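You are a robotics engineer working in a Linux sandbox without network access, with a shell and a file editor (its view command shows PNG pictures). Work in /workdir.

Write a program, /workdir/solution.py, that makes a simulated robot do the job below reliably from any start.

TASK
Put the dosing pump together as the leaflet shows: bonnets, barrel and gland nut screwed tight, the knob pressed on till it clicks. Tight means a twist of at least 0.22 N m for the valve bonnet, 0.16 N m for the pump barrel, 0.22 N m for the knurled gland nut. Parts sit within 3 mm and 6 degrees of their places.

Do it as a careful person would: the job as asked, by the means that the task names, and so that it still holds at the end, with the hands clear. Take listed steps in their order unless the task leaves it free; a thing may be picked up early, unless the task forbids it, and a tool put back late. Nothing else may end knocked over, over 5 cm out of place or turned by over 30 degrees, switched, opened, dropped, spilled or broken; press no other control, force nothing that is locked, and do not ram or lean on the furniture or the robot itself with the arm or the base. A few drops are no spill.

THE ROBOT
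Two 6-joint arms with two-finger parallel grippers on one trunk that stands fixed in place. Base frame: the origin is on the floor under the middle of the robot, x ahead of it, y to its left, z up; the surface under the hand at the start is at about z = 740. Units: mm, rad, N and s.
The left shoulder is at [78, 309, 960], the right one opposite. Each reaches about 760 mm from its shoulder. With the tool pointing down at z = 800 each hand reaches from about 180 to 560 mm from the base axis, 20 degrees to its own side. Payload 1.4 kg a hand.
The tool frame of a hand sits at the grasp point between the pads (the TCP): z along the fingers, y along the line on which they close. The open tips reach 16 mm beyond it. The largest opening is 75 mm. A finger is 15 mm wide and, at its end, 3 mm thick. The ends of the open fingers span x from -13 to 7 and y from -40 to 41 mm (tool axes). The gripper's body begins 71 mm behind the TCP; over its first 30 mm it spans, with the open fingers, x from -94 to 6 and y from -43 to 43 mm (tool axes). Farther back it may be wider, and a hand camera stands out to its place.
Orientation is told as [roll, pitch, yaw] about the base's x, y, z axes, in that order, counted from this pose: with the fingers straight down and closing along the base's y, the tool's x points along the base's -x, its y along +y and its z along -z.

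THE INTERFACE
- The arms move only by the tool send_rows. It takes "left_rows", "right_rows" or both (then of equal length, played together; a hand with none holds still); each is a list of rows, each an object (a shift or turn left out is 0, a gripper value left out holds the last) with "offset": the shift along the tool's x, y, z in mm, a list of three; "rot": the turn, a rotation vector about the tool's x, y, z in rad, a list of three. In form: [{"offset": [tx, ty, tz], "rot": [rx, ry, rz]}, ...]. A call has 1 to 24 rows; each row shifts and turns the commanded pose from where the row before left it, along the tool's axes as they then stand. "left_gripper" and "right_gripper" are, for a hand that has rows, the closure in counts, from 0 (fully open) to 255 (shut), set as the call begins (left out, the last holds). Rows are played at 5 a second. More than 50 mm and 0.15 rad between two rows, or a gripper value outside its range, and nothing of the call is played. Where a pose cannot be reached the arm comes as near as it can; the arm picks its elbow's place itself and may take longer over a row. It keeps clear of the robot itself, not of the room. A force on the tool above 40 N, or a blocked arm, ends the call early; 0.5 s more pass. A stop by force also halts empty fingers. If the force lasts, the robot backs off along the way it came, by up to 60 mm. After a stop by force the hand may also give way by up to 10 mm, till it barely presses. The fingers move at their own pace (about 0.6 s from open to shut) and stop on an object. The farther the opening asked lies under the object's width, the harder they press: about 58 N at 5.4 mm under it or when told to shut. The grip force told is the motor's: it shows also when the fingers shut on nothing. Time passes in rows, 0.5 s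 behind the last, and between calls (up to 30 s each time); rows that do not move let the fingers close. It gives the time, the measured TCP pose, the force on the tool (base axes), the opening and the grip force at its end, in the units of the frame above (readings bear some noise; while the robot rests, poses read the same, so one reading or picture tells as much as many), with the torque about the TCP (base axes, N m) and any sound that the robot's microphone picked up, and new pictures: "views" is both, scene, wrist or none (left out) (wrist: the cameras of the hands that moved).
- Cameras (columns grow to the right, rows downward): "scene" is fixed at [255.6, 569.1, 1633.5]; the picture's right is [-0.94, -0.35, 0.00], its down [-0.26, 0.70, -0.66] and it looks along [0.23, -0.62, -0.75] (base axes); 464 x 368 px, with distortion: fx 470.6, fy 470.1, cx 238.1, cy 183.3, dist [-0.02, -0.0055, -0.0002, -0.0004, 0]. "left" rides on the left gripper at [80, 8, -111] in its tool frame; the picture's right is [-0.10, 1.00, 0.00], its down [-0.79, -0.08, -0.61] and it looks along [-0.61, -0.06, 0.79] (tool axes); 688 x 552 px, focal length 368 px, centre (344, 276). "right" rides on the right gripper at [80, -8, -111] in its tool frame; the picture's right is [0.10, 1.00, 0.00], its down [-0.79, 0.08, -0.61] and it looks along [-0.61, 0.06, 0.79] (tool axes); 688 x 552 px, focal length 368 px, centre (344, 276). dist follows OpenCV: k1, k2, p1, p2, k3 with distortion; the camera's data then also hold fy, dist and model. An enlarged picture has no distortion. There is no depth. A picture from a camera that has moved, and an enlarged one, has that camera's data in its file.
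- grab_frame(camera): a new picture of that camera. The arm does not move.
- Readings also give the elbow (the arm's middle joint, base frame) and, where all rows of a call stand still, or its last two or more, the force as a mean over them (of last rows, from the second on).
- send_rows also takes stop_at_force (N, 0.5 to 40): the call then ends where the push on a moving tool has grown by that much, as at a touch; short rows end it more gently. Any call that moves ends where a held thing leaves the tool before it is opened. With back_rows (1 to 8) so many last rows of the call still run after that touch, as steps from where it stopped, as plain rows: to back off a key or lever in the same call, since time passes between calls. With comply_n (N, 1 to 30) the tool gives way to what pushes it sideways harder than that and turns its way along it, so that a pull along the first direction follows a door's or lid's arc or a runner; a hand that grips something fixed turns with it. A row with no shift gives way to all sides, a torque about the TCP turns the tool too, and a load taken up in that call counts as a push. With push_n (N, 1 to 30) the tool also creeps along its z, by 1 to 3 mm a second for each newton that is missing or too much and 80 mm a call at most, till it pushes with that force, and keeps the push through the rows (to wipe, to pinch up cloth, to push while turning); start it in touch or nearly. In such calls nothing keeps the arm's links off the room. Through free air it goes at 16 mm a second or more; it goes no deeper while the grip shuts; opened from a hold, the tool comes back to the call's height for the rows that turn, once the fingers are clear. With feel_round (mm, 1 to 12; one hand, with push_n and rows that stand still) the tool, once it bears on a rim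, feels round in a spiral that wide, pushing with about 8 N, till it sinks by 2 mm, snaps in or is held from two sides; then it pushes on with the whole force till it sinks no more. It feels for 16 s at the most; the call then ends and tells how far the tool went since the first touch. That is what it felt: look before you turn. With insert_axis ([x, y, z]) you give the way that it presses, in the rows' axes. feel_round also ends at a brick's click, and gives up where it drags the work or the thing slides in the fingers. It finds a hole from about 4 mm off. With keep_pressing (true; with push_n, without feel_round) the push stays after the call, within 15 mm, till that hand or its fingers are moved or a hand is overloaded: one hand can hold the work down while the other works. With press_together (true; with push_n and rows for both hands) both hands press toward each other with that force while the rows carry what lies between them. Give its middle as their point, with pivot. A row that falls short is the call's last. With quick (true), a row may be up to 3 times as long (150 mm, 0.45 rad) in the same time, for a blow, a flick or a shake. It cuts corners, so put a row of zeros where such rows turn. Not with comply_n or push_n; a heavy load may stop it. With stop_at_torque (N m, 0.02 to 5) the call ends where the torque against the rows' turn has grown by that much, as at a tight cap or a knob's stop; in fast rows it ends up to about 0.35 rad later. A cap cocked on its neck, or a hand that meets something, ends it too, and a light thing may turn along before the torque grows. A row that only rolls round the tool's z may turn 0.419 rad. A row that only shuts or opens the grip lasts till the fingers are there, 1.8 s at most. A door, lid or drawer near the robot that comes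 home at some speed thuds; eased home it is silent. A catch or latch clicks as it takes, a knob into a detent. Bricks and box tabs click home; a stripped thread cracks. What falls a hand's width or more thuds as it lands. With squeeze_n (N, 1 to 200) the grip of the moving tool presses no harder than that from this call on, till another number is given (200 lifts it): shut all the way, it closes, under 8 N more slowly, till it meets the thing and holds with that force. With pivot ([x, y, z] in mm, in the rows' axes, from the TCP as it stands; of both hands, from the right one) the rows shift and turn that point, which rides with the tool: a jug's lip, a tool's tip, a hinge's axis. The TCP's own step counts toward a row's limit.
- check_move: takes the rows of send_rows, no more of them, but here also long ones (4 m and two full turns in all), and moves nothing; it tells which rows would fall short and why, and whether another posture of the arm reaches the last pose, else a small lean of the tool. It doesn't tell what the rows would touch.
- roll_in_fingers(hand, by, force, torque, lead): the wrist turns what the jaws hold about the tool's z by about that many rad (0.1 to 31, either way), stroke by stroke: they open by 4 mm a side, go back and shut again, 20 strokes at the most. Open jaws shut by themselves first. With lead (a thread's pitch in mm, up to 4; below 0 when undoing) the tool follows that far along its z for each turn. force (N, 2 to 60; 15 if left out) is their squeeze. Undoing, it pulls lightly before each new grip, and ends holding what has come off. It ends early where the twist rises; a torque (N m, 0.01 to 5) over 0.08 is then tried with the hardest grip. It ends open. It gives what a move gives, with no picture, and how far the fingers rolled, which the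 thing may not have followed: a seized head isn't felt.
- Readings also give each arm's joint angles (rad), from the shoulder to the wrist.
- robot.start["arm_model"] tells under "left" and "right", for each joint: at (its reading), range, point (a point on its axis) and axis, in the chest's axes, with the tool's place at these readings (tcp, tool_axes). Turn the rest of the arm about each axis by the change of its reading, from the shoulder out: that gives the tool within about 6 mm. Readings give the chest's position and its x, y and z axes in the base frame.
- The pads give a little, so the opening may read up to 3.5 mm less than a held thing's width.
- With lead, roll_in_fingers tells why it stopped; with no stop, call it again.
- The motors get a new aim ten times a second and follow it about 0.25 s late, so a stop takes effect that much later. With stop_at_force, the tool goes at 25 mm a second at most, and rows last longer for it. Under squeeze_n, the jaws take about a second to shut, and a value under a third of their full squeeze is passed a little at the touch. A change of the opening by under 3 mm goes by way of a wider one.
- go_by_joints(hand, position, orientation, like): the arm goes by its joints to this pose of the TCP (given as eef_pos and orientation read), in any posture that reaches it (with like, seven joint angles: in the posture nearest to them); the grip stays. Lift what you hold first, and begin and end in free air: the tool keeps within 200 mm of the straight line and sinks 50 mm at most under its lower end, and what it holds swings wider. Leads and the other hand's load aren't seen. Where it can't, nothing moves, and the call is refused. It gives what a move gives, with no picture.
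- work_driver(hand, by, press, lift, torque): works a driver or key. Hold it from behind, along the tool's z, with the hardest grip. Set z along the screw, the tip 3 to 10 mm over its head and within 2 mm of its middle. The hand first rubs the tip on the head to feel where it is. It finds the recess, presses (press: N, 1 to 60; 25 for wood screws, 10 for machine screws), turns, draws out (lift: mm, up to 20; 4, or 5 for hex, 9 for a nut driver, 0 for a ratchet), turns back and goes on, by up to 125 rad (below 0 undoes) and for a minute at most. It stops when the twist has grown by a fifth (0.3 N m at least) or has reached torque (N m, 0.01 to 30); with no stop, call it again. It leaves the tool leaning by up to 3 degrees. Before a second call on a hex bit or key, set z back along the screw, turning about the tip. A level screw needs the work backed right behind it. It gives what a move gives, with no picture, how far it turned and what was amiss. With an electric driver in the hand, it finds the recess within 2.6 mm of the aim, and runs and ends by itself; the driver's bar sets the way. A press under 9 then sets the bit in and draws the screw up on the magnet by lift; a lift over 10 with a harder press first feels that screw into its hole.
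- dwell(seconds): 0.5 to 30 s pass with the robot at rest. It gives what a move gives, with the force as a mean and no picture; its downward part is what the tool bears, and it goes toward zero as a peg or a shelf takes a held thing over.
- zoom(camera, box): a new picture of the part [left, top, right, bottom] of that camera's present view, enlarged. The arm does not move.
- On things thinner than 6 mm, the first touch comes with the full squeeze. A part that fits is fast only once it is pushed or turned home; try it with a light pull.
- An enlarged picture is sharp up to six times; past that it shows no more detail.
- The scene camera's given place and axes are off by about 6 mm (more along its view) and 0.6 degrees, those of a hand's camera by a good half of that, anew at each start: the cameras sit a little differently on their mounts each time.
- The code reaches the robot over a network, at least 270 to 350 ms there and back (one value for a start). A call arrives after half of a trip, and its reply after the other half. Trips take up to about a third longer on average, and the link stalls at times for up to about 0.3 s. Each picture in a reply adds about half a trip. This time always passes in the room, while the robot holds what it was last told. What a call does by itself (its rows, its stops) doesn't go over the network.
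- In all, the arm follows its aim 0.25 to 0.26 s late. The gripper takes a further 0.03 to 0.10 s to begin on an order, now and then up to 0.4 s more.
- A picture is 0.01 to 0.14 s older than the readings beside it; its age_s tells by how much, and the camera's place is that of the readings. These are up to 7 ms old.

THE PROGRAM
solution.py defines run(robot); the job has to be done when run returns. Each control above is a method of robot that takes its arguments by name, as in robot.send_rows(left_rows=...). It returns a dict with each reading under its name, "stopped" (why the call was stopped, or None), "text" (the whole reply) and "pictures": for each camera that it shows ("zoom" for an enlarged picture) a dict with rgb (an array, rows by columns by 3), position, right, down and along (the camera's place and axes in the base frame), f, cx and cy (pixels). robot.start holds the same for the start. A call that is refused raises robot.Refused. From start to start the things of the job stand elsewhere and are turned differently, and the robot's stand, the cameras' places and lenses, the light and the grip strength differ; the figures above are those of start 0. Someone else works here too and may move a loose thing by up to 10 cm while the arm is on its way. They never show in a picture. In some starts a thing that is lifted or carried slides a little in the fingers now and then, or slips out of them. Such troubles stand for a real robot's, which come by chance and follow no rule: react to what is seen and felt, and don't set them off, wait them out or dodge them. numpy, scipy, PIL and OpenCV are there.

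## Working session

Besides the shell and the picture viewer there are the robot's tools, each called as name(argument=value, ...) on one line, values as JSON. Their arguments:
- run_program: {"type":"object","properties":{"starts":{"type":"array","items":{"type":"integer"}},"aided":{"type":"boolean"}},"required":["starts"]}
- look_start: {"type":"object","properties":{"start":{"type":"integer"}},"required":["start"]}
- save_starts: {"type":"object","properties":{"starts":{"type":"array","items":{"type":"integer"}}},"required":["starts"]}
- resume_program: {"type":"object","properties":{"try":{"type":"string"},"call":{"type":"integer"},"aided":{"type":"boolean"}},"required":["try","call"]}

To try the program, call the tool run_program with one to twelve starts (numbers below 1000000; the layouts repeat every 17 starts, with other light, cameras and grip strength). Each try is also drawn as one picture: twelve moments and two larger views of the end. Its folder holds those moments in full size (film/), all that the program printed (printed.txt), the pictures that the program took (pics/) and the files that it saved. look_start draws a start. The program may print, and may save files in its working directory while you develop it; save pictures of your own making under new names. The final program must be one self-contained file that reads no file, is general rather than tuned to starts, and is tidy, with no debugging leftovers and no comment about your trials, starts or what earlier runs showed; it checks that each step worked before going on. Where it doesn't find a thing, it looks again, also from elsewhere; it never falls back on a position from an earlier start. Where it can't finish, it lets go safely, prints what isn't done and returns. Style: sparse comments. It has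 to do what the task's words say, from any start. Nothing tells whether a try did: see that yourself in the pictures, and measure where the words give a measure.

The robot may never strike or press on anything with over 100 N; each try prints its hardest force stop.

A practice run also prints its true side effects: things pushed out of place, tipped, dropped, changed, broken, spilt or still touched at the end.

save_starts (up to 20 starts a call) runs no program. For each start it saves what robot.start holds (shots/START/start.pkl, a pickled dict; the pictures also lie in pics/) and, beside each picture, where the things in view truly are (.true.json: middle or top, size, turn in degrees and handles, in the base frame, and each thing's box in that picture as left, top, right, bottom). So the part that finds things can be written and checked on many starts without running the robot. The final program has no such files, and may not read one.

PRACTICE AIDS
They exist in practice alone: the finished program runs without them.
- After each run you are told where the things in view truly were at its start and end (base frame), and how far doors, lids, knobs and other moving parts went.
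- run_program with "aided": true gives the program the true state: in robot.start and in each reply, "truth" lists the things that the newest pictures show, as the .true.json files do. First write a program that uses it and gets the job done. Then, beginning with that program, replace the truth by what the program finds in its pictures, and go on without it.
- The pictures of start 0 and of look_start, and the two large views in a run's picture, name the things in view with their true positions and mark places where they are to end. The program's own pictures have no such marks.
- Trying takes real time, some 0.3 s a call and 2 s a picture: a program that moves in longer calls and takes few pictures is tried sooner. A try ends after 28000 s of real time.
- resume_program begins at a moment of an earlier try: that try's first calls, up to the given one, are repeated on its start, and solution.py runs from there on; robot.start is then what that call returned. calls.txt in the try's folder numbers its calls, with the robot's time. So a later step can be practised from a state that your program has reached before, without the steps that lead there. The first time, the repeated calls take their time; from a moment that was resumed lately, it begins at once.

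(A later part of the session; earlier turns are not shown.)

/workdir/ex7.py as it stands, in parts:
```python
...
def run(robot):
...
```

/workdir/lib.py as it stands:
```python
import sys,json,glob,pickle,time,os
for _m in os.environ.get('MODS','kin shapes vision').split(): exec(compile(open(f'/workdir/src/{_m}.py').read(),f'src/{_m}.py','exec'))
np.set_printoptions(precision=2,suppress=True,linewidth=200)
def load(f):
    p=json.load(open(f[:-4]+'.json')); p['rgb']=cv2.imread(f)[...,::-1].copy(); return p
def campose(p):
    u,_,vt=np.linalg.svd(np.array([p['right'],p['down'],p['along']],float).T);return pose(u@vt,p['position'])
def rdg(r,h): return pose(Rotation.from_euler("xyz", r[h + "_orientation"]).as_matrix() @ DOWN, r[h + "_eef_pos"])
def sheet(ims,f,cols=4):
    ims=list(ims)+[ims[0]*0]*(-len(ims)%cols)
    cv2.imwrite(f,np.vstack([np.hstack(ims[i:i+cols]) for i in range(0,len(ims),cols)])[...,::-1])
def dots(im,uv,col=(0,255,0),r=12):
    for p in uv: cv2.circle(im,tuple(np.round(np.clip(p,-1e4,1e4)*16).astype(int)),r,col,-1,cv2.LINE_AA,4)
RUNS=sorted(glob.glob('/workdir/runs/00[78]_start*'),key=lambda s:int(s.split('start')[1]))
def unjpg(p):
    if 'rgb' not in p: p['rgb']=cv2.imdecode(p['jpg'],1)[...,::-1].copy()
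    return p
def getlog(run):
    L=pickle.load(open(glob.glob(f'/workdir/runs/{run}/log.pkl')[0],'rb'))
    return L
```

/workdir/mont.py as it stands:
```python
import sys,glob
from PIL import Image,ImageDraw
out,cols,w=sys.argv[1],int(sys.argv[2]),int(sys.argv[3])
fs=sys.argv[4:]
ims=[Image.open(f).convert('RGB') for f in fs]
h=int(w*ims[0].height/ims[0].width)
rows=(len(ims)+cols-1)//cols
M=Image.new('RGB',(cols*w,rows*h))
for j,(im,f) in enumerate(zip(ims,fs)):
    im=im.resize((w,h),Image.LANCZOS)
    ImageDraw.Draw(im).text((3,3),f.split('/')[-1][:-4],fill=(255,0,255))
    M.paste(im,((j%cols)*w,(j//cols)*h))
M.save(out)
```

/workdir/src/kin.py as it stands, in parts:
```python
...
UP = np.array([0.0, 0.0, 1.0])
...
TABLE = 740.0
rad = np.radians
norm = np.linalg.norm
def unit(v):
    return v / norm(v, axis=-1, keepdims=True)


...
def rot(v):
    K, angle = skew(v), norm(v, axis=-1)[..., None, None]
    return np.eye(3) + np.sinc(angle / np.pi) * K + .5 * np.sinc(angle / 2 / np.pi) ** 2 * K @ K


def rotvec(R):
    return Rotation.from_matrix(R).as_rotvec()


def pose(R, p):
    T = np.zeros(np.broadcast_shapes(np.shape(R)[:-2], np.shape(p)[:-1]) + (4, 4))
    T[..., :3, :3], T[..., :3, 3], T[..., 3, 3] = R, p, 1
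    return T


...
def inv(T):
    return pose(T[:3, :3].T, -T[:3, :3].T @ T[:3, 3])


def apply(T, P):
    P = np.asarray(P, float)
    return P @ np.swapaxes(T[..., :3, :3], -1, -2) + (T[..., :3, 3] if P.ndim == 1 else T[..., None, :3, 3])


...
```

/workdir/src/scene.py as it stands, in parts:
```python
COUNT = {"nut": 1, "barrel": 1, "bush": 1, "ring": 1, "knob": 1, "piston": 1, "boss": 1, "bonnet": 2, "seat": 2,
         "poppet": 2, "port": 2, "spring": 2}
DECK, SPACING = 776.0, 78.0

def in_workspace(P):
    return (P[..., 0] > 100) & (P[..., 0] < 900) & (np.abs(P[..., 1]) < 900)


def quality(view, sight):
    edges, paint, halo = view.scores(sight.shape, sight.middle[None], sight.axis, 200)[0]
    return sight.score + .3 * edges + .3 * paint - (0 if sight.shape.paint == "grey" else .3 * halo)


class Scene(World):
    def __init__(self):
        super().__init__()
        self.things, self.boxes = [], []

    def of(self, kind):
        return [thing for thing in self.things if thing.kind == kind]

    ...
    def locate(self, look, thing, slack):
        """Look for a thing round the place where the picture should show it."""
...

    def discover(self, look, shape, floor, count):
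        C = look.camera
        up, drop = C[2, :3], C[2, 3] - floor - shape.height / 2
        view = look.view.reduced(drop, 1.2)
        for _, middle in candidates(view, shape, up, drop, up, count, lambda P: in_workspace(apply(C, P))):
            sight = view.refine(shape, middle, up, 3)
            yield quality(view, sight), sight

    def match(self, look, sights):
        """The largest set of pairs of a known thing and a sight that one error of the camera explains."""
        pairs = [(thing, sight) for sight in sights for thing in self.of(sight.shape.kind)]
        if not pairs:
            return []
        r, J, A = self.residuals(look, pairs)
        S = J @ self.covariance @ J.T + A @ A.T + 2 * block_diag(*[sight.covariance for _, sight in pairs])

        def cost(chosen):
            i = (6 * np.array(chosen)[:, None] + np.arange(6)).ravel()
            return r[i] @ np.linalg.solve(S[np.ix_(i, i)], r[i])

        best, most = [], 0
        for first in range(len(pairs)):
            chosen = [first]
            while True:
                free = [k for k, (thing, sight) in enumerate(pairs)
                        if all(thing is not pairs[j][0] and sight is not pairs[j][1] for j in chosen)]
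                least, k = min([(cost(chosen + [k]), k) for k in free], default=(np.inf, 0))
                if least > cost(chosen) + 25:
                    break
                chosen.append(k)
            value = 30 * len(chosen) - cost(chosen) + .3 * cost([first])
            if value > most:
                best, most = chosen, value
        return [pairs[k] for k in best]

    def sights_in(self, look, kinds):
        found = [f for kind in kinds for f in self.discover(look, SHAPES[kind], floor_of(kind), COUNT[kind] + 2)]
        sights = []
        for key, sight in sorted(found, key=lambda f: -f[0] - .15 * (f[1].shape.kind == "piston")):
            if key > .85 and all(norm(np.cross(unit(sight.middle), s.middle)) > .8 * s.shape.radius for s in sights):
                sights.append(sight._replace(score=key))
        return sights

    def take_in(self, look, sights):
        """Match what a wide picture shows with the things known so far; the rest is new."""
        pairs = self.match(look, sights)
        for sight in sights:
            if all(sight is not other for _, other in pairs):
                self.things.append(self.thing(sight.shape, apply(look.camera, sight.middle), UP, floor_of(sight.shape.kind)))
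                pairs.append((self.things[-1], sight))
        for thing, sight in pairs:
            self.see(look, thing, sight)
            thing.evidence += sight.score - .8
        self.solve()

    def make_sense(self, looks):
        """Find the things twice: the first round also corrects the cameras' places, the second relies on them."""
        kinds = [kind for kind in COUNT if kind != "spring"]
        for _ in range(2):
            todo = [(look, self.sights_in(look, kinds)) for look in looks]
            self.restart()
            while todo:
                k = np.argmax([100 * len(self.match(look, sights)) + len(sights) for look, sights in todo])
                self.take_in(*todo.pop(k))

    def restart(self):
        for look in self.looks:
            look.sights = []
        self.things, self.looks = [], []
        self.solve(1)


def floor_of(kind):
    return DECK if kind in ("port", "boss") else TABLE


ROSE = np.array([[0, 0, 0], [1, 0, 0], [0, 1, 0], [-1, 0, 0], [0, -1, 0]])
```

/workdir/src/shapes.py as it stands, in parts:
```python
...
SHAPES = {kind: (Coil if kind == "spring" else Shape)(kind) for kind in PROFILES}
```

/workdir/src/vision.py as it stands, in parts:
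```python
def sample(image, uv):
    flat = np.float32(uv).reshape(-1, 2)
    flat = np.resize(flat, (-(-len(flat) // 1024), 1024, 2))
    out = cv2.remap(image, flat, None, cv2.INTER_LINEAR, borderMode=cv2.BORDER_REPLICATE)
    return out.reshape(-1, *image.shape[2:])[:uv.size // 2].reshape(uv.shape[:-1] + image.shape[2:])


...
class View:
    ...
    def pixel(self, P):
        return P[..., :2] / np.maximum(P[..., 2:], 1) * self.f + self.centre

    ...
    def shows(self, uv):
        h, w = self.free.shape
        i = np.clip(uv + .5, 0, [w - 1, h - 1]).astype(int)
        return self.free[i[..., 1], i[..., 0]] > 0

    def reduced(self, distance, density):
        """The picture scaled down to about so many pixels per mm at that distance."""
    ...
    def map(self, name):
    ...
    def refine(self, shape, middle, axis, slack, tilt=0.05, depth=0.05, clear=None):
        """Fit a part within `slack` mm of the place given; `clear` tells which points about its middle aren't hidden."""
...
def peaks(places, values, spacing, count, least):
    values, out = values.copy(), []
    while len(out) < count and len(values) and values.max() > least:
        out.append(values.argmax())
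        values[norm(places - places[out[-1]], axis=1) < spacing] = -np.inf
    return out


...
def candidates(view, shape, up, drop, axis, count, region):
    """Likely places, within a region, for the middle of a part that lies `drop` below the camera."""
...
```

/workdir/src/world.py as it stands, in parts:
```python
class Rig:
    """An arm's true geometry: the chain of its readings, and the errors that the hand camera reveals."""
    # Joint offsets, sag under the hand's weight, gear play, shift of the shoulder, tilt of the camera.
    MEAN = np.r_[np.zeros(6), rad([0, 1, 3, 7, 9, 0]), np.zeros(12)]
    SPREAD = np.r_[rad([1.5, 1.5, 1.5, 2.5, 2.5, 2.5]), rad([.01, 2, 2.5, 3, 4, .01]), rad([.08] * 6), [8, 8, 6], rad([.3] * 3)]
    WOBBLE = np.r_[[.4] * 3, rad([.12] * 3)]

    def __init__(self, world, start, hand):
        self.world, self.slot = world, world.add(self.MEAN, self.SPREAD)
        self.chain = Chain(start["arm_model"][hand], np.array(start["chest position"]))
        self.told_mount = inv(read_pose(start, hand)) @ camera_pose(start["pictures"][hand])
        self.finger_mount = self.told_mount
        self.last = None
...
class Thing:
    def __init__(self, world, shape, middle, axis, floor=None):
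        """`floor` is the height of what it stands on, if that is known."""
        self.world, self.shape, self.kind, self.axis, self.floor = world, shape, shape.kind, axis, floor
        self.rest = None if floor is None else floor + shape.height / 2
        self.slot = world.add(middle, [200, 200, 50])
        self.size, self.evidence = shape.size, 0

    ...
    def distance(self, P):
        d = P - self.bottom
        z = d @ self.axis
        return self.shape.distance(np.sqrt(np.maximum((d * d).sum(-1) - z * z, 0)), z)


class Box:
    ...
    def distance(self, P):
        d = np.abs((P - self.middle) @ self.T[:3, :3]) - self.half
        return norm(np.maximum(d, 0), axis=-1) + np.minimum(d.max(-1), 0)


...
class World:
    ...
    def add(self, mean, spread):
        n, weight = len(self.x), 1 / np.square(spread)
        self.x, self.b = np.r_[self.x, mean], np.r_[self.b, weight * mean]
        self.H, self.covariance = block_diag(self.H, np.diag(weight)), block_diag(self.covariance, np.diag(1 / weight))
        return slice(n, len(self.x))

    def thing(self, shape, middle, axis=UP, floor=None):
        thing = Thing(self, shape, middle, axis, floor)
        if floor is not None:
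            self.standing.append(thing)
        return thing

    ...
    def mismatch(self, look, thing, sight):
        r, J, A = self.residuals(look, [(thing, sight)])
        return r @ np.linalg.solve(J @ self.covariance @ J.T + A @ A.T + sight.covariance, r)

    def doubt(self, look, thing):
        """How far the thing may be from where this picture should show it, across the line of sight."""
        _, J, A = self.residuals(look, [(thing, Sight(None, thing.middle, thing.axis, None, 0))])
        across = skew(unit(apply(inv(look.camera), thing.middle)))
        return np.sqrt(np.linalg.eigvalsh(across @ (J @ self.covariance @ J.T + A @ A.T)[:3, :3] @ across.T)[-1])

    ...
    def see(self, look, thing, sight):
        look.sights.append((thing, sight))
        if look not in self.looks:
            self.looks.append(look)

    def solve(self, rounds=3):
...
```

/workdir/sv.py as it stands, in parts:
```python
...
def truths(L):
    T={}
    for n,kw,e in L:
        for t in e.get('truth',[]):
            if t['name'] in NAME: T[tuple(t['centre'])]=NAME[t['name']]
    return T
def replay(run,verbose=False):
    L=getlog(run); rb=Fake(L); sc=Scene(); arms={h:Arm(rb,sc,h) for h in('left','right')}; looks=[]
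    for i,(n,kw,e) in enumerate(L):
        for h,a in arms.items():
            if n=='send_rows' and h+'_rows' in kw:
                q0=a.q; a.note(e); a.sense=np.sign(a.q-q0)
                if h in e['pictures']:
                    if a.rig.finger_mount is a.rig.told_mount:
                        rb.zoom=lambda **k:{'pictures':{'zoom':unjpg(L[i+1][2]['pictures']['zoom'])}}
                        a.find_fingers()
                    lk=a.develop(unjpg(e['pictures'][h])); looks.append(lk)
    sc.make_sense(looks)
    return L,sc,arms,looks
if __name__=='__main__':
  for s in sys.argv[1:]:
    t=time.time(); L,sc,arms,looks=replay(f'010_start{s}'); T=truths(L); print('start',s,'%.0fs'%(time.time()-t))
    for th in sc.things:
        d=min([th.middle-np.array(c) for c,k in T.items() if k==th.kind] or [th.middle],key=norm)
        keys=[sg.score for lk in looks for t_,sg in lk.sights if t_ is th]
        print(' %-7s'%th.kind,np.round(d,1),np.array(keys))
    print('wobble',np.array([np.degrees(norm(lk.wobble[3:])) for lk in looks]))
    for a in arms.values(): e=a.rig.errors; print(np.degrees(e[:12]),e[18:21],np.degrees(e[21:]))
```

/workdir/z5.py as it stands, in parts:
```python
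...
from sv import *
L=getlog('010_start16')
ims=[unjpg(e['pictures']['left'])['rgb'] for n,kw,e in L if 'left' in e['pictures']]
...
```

View /workdir/v/a.png

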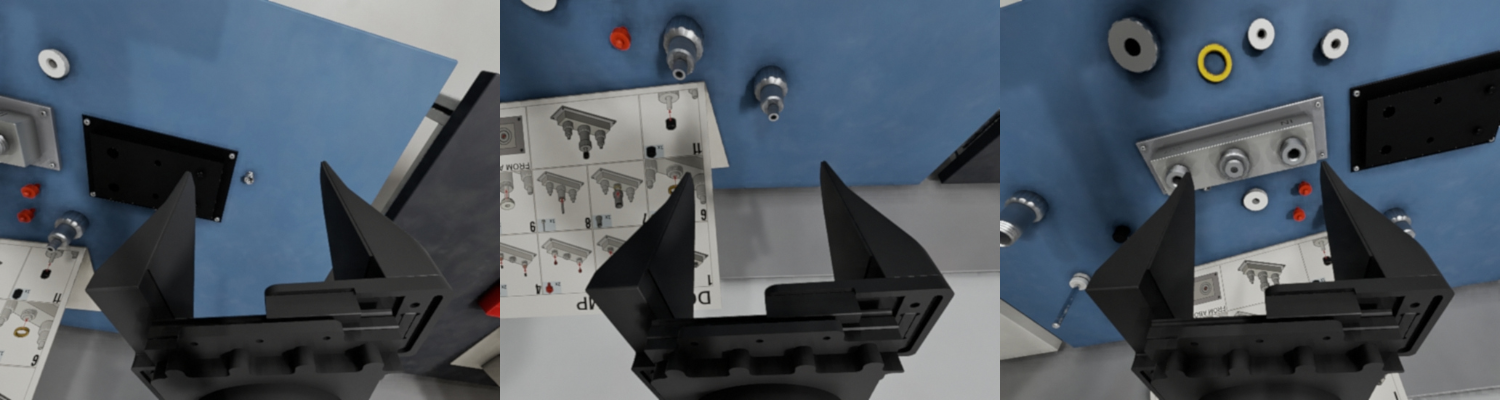

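```bash
cd /workdir; python - <<'E'
s=open('src/scene.py').read()
a=s.index('    def discover(self'); b=s.index('    def match(self')
s=s[:a]+'''    def discover(self, look, shape, floor, count, trust):
        """Sights of upright parts anywhere in the picture; `trust` is how much their size and tilt may be off."""
        C = look.camera
        up, drop = C[2, :3], C[2, 3] - floor - shape.height / 2
        view = look.view.reduced(drop, 1.2)
        for _, middle in candidates(view, shape, up, drop, up, count, lambda P: self.in_workspace(apply(C, P))):
            sight = view.refine(shape, middle, up, 3, tilt=trust / 2, depth=trust / 2)
            off = np.hypot(-sight.middle @ up / drop - 1, norm(sight.axis - up) / 2) / trust
            yield sight._replace(score=quality(view, sight) - .04 * off ** 2)

    def in_workspace(self, P):
        inside = (P[..., 0] > 100) & (P[..., 0] < 900) & (np.abs(P[..., 1]) < 900)
        if self.leaflet is None:
            return inside
        x, y, _ = np.moveaxis(apply(inv(self.leaflet), P), -1, 0)
        return inside & ((x < -10) | (np.abs(y) > 215))

'''+s[b:]
a=s.index('    def sights_in(self'); b=s.index('    def take_in(self')
s=s[:a]+'''    def sights_in(self, look, kinds, trust):
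        found = [sight for kind in kinds for sight in self.discover(look, SHAPES[kind], floor_of(kind), COUNT[kind] + 2, trust)]
        sights = []
        for sight in sorted(found, key=lambda s: -s.score - .15 * (s.shape.kind == "piston")):
            if sight.score > .82 and all(norm(np.cross(unit(sight.middle), s.middle)) > .8 * s.shape.radius for s in sights):
                sights.append(sight)
        return sights

'''+s[b:]
a=s.index('    def make_sense(self')
s=s[:a]+'''    def make_sense(self, looks):
        """Find the things twice: the first round also corrects the cameras' places, the second relies on them."""
        for trust in (.08, .03):
            todo = [(look, self.sights_in(look, [kind for kind in COUNT if kind != "spring"], trust)) for look in looks]
            for look in looks:
                look.sights = []
            self.things, self.looks = [], []
            self.solve(1)
            while todo:
                k = np.argmax([100 * len(self.match(look, sights)) + len(sights) for look, sights in todo])
                self.take_in(*todo.pop(k))
            self.find_furniture(looks)
        self.choose()
        for look in looks:
            look.sights = [(thing, sight) for thing, sight in look.sights if thing in self.things]
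        self.looks = [look for look in looks if look.sights]
        for look in looks:
            self.track(look)
        self.find_furniture(looks)

    def choose(self):
        """Keep the best of each kind, and the three ports that lie in a row."""
        found, self.things = self.things, []
        bosses, ports = ([thing for thing in found if thing.kind == kind] for kind in ("boss", "port"))
        rows = [(b.middle[:2], p.middle[:2]) for b in bosses for p in ports]
        rows += [((p.middle[:2] + q.middle[:2]) / 2, p.middle[:2]) for p in ports for q in ports]
        rows = [(b, p, 2 * b - p) for b, p in rows if abs(norm(p - b) - SPACING) < 5]
        if rows:
            row = max(rows, key=lambda row: sum(t.evidence for t in bosses + ports for p in row if norm(t.middle[:2] - p) < 7))
            for kind, p in zip(("boss", "port", "port"), row):
                self.things.append(self.thing(SHAPES[kind], np.r_[p, DECK + SHAPES[kind].height / 2], UP, DECK, 3))
        for thing in sorted(found, key=lambda t: -t.evidence):
            apart = all(norm((thing.middle - t.middle)[:2]) > .8 * (thing.shape.radius + t.shape.radius) for t in self.things)
            if thing.floor == TABLE and apart and len(self.of(thing.kind)) < COUNT[thing.kind] and self.in_workspace(thing.middle):
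                self.things.append(thing)

    def track(self, look, things=None):
        """Correct the places of the camera and of known things by a picture; gives the things that it confirms."""
        for thing in sorted(self.things if things is None else things, key=lambda t: -t.size):
            if all(thing is not seen for seen, _ in look.sights):
                sight = self.locate(look, thing, np.clip(3 * self.doubt(look, thing), 1.5, 25))
                if sight is not None and sight.score > LEAST.get(thing.kind, .5) and self.mismatch(look, thing, sight) < 60:
                    self.see(look, thing, sight)
        self.solve()
        return [thing for thing, _ in look.sights]

    def find_furniture(self, looks):
        """The pump's body, the tray and the leaflet, as obstacles."""
        plan = Plan(looks)
        along = np.linspace(-195, 195, 27)
        self.leaflet = plan.fit([("white", [(x, y) for x in (4, 14) for y in along]),
                                 ("table", [(x, y) for x in (-4, -14) for y in along]),
                                 ("table", [(0, y) for y in (-240, -220, 220, 240)] * 2)], 1.3, .6)
        self.tray = plan.fit([("black", outline(TRAY[:2] - 3) + outline(TRAY[:2] - 20)),
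                              ("table", outline(TRAY[:2] + 3) + outline(TRAY[:2] + 12))], np.pi / 2, .6)
        self.boxes = []
        if self.leaflet is not None:
            self.boxes.append(Box(self.leaflet @ pose(rot(rad([0, 27, 0])), [103, 0, 115]), [40, 210, 152]))
        if self.tray is not None:
            self.boxes += [Box(self.tray, TRAY), Box(self.tray, [84, 44, 18])]
        if len(self.of("port")) == 2:
            a, b = (port.middle for port in self.of("port"))
            T = pose(rot(np.arctan2(*(a - b)[1::-1]) * UP), np.r_[(a + b)[:2] / 2, TABLE])
            self.boxes += [Box(T, [135, 46, 8]), Box(T, [104, 30, DECK - TABLE])]

    def glints(self, looks):
        """Places where a spring may be, the likeliest first."""
        places, values = [], []
        for look in looks:
            C, view = look.camera, look.view
            up, drop = C[2, :3], C[2, 3] - TABLE - 12
            for value, middle in candidates(view, SHAPES["spring"], up, drop, up, 14, lambda P: self.in_workspace(apply(C, P))):
                p = apply(C, middle)
                ray = p + np.arange(-10, 150, 3.)[:, None] * unit(C[:3, 3] - p)
                if all(thing.distance(ray).min() > 3 for thing in self.things):
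                    places.append(p)
                    values.append(value)
        places, values = np.reshape(places, (-1, 3)), np.array(values)
        near = norm(places[:, None] - places, axis=-1) < 12
        support = (near @ values ** 2) ** .5
        return [(support[i], values[i], near[i].sum(), places[near[i]].mean(0)) for i in peaks(places, support, 14, 12, 0)]


class Plan:
    """The table from above, in colour classes, as the pictures show it."""
    CORNER, CELL = np.array([60., -960]), 1.5

    def __init__(self, looks):
        cells = np.stack(np.meshgrid(np.arange(680), np.arange(1280), indexing="ij"), -1)
        P = np.concatenate([self.CORNER + cells * self.CELL, np.full((680, 1280, 1), TABLE + 1.5)], -1)
        sums, count = dict.fromkeys(("white", "black", "table"), 0), 1e-3
        for look in looks:
            Q = np.float32(apply(inv(look.camera), P))
            uv = look.view.pixel(Q)
            weight = look.view.shows(uv) * (Q[..., 2] > 0) * (300 / norm(Q, axis=-1)) ** 4
            count = count + weight
            for name in sums:
                sums[name] = sums[name] + weight * cv2.remap(look.view.map(name), np.float32(uv), None, cv2.INTER_LINEAR)
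        self.maps = {name: np.float32((total + 3e-4) / count) for name, total in sums.items()}

    def fit(self, pattern, turn, least):
        """The pose on the table at which each group of points shows its colour class, if there is one."""
        best, spans, counts = np.array([520., 0, 0]), np.array([400, 800, turn]), (67, 134, 27)
        for blur in (5, 2, 1, .5):
            grid = best + np.stack(np.meshgrid(*[np.linspace(-s, s, n) for s, n in zip(spans, counts)]), -1).reshape(-1, 3)
            at, turned, score = np.complex64(grid[:, 0] + 1j * grid[:, 1]), np.complex64(np.exp(1j * grid[:, 2])), 0
            for name, points in pattern:
                image = cv2.GaussianBlur(self.maps[name], (0, 0), blur)
                for x, y in points:
                    p = (at + turned * complex(x, y) - complex(*self.CORNER)) / self.CELL
                    score = score + sample(image, np.stack([p.imag, p.real], -1))
            best, spans, counts = grid[score.argmax()], 3 * spans / np.subtract(counts, 1), (13, 13, 13)
        if score.max() > least * sum(len(points) for _, points in pattern):
            return pose(rot(best[2] * UP), np.r_[best[:2], TABLE])


def outline(half):
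    return [(s * half[0], t * half[1]) for s, t in [(s, t) for s in (-1, 1) for t in np.linspace(-.9, .9, 5)]
            + [(s, t) for t in (-1, 1) for s in np.linspace(-.9, .9, 7)]]


def floor_of(kind):
    return DECK if kind in ("port", "boss") else TABLE


ROSE = np.array([[0, 0, 0], [1, 0, 0], [0, 1, 0], [-1, 0, 0], [0, -1, 0]])
TRAY = np.array([100., 60, 3])
LEAST = {"spring": .36}
'''
a=s.index('def in_workspace(P):'); b=s.index('def quality')
s=s[:a]+s[b:]
s=s.replace("self.things, self.boxes = [], []","self.things, self.boxes, self.leaflet, self.tray = [], [], None, None")
open('src/scene.py','w').write(s)
s=open('src/world.py').read()
s=s.replace("def __init__(self, world, shape, middle, axis, floor=None):","def __init__(self, world, shape, middle, axis, floor, spread):")
s=s.replace("world.add(middle, [200, 200, 50])","world.add(middle, np.full(3, spread))")
s=s.replace('''    def thing(self, shape, middle, axis=UP, floor=None):
        thing = Thing(self, shape, middle, axis, floor)''','''    def thing(self, shape, middle, axis=UP, floor=None, spread=100):
        thing = Thing(self, shape, middle, axis, floor, spread)''')
s=s.replace("MEAN = np.r_[np.zeros(6), rad([0, 1, 3, 7, 9, 0]), np.zeros(12)]","MEAN = np.r_[np.zeros(6), rad([0, 1, 2.5, 6.5, 9, 0]), rad([-.15, -.1, 0, 0, -.05, -.05]), np.zeros(3), rad([0, -.3, 0])]")
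s=s.replace("rad([.01, 2, 2.5, 3, 4, .01]), rad([.08] * 6)","rad([.01, 1.5, 1.5, 2.5, 4, .01]), rad([.12] * 6)")
open('src/world.py','w').write(s)
s=open('sv.py').read()
s=s.replace("looks.append(lk)\n","looks+=[lk]*int(not(run.endswith('16') and h=='left' and e['t']>40))\n")
s=s[:s.index("if __name__")]+'''if __name__=='__main__':
  for s in sys.argv[1:]:
    t=time.time(); L,sc,arms,looks=replay(f'010_start{s}'); T=truths(L); print('start',s,'%.0fs'%(time.time()-t),len(sc.things))
    D={th:min([th.middle-np.array(c) for c,k in T.items() if k==th.kind] or [th.middle],key=norm) for th in sc.things}
    m=np.median([d for th,d in D.items() if th.floor==TABLE],0)
    print('; '.join('%s %.0f n%d %.2f'%(th.kind,norm(d-m) if th.floor==TABLE else norm((th.middle-sc.things[0].middle)[:2])*10,sum(t_ is th for lk in looks for t_,sg in lk.sights),th.evidence) for th,d in D.items()),[round(t.middle[2]-t.rest,1) for t in sc.things[:3]])
    sp=np.array([c for c,k in T.items() if k=='spring'])+m
    print(' '.join('%s%.2f/%.2f/%d'%('*'*int(norm(sp-p,axis=1).min()<16),a,b,n) for a,b,n,p in sc.glints(looks)))
    pl=Plan(looks); im=np.uint8(255*np.stack([pl.maps[k] for k in('white','black','table')],-1))
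    for B,h in [(sc.tray,TRAY[:2]),(sc.leaflet,[0,210])]+[(b.T,b.half) for b in sc.boxes[-2:]]:
        if B is not None: cv2.polylines(im,[np.int32((apply(B,[[a*h[0],b*h[1],0] for a,b in((1,1),(1,-1),(-1,-1),(-1,1))])[:,:2]-pl.CORNER)[:,::-1]/pl.CELL)],True,(255,255,255))
    cv2.imwrite(f'v/p{s}.png',im[60:600,200:1200,::-1])
    P=sc.boxes[-1].T
    print('tray',None if sc.tray is None else ((inv(P)@sc.tray)[:2,3],np.degrees(rotvec((inv(P)@sc.tray)[:3,:3])[2])),'leaflet',None if sc.leaflet is None else ((inv(P)@sc.leaflet)[:2,3],np.degrees(rotvec((inv(P)@sc.leaflet)[:3,:3])[2])))
'''
open('sv.py','w').write(s)
E
export OMP_NUM_THREADS=1; python sv.py 3 1 7 > v/o1.txt & python sv.py 16 9 > v/o2.txt; wait; cat v/o1.txt v/o2.txt; python mont.py v/a.png 2 700 v/p3.png v/p1.png v/p7.png v/p9.png
```

```text
start 3 61s 15
boss 0 n3 0.00; port 786 n3 0.00; port 780 n3 0.00; bush 1 n6 2.68; ring 1 n5 1.51; bonnet 0 n5 1.46; piston 1 n5 1.30; seat 1 n3 1.19; seat 1 n3 1.16; poppet 2 n3 1.11; barrel 1 n4 0.89; knob 2 n2 0.81; bonnet 2 n3 0.76; poppet 2 n2 0.70; nut 1 n3 0.49 [np.float64(0.3), np.float64(2.8), np.float64(3.6)]
1.15/0.55/4 1.12/0.67/3 1.09/0.70/3 *0.97/0.58/2 0.82/0.45/3 0.81/0.59/2 0.80/0.59/2 *0.79/0.55/2 0.77/0.57/3 0.75/0.59/2 0.73/0.53/2 0.67/0.42/3
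tray None leaflet (array([ 16.16, 240.72]), np.float64(86.31228614038092))
start 1 37s 14
boss 0 n3 0.00; port 784 n3 0.00; port 787 n3 0.00; seat 2 n3 1.35; bush 2 n4 1.32; nut 3 n4 1.27; bonnet 2 n4 1.19; piston 0 n4 1.05; poppet 1 n4 1.03; bonnet 2 n3 0.84; barrel 3 n3 0.83; poppet 3 n2 0.80; ring 1 n2 0.74; knob 2 n1 0.41 [np.float64(1.0), np.float64(3.2), np.float64(3.3)]
*1.51/0.59/9 1.40/0.51/6 *1.18/0.70/4 1.15/0.59/4 1.07/0.74/4 1.07/0.82/3 0.90/0.50/4 0.81/0.43/4 0.77/0.43/3 0.77/0.45/3 0.76/0.76/1 0.76/0.42/3
tray (array([-271.64,   18.41]), np.float64(6.456634263157594)) leaflet (array([ 24.13, 221.61]), np.float64(88.60844884568145))
start 7 37s 15
boss 0 n4 0.00; port 782 n3 0.00; port 785 n2 0.00; bush 2 n5 2.09; knob 1 n6 1.43; ring 1 n3 1.26; barrel 1 n4 1.17; piston 1 n4 1.17; seat 1 n3 1.04; poppet 1 n3 1.03; bonnet 1 n5 1.03; seat 1 n2 0.66; nut 1 n2 0.64; poppet 1 n1 0.32; bonnet 2 n1 0.23 [np.float64(1.3), np.float64(3.5), np.float64(2.1)]
1.52/0.67/8 1.39/0.65/5 1.09/0.57/5 1.09/0.81/3 *0.95/0.64/3 0.93/0.45/4 0.82/0.45/3 *0.81/0.81/1 0.79/0.79/1 0.76/0.76/1 0.74/0.41/3 0.73/0.44/3
tray (array([268.42, -20.72]), np.float64(-179.98239308446526)) leaflet (array([ -65.17, -220.44]), np.float64(-92.57860809365182))
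start 16 39s 13
boss 0 n2 0.00; port 774 n1 0.00; port 800 n2 0.00; knob 6 n3 0.81; poppet 2 n3 0.79; seat 3 n2 0.74; seat 3 n2 0.66; ring 3 n2 0.61; barrel 10 n2 0.55; poppet 2 n2 0.48; bush 1 n1 0.36; nut 5 n1 0.33; bonnet 2 n2 0.20 [np.float64(0.1), np.float64(-0.0), np.float64(0.2)]
1.36/0.70/5 1.18/0.72/4 0.90/0.51/3 0.88/0.58/3 0.82/0.67/2 0.79/0.79/1 0.71/0.53/2 0.70/0.45/2 0.70/0.47/2 *0.66/0.53/2 0.65/0.41/3 0.64/0.64/1
tray (array([-265.33,   19.97]), np.float64(7.034464781429322)) leaflet (array([ 64.02, 218.35]), np.float64(96.71012903975819))
start 9 45s 15
boss 0 n4 0.00; port 785 n3 0.00; port 785 n3 0.00; seat 4 n5 2.18; bush 2 n5 1.96; bonnet 2 n6 1.91; poppet 3 n5 1.61; bonnet 2 n4 1.35; poppet 3 n3 1.24; barrel 2 n3 1.01; seat 4 n3 0.97; ring 3 n2 0.95; knob 1 n3 0.76; nut 4 n2 0.72; piston 3 n1 0.17 [np.float64(1.5), np.float64(3.6), np.float64(3.2)]
*1.75/0.63/9 *1.34/0.61/6 1.03/0.62/3 1.00/0.40/5 0.99/0.60/3 0.96/0.56/3 0.95/0.80/2 0.94/0.64/3 0.93/0.62/3 0.91/0.43/4 0.90/0.52/3 0.87/0.49/3
tray (array([-271.3 ,   17.19]), np.float64(6.027345237817719)) leaflet (array([-48.29, 234.91]), np.float64(88.552189412052))
```

View /workdir/v/a.png

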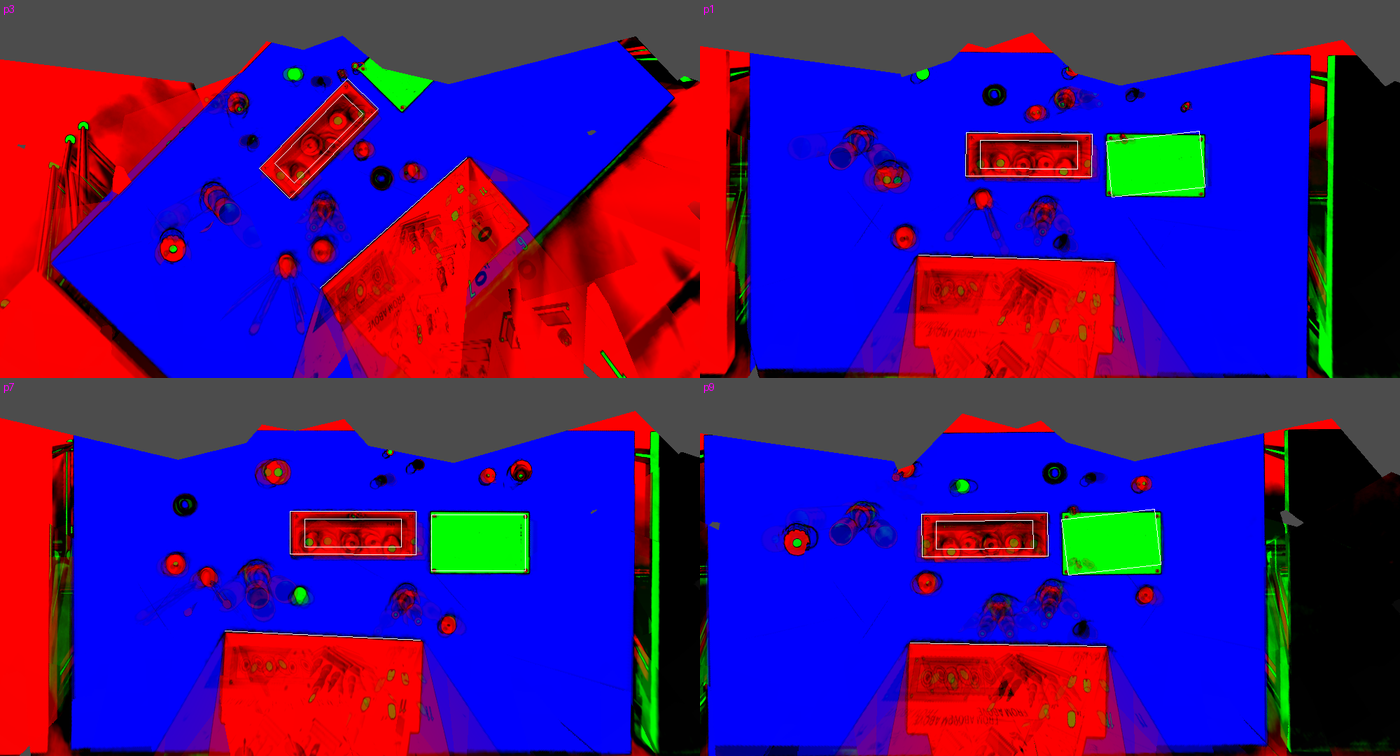

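```bash
cd /workdir; cat > z6.py <<'E'
from sv import *
L,sc,arms,looks=replay('010_start1')
pickle.dump(0,open('/dev/null','wb'))
P=sc.boxes[-1].T
X,Y=np.meshgrid(np.arange(-390,150,.4),np.arange(-60,100,.4))
ims=[]
for z,k in ((743,9),(758,9),(748,4)):
    lk=looks[k]
    if z<760 and k==9:
        lk=max(looks,key=lambda l:l.view.shows(l.view.pixel(apply(inv(l.camera)@P,np.c_[np.linspace(-370,-170,20).repeat(2),np.tile([-40,80],20),np.zeros(40)]))).sum())
    Q=apply(inv(lk.camera)@P,np.stack([X,Y,X*0+z-740],-1).reshape(-1,3)).reshape(X.shape+(3,))
    im=np.uint8(255*(sample(lk.view.rgb,lk.view.pixel(Q))/255)**.5)
    for x in range(-380,150,20):
        for y in range(-60,100,20): cv2.circle(im,(int((x+390)/.4),int((y+60)/.4)),1+(x%100==0 or y==0),(255,0,0),-1)
    ims.append(im)
sheet(ims,'v/a.png',1)
E
export OMP_NUM_THREADS=1; python z6.py
```

```text
(no output)
```

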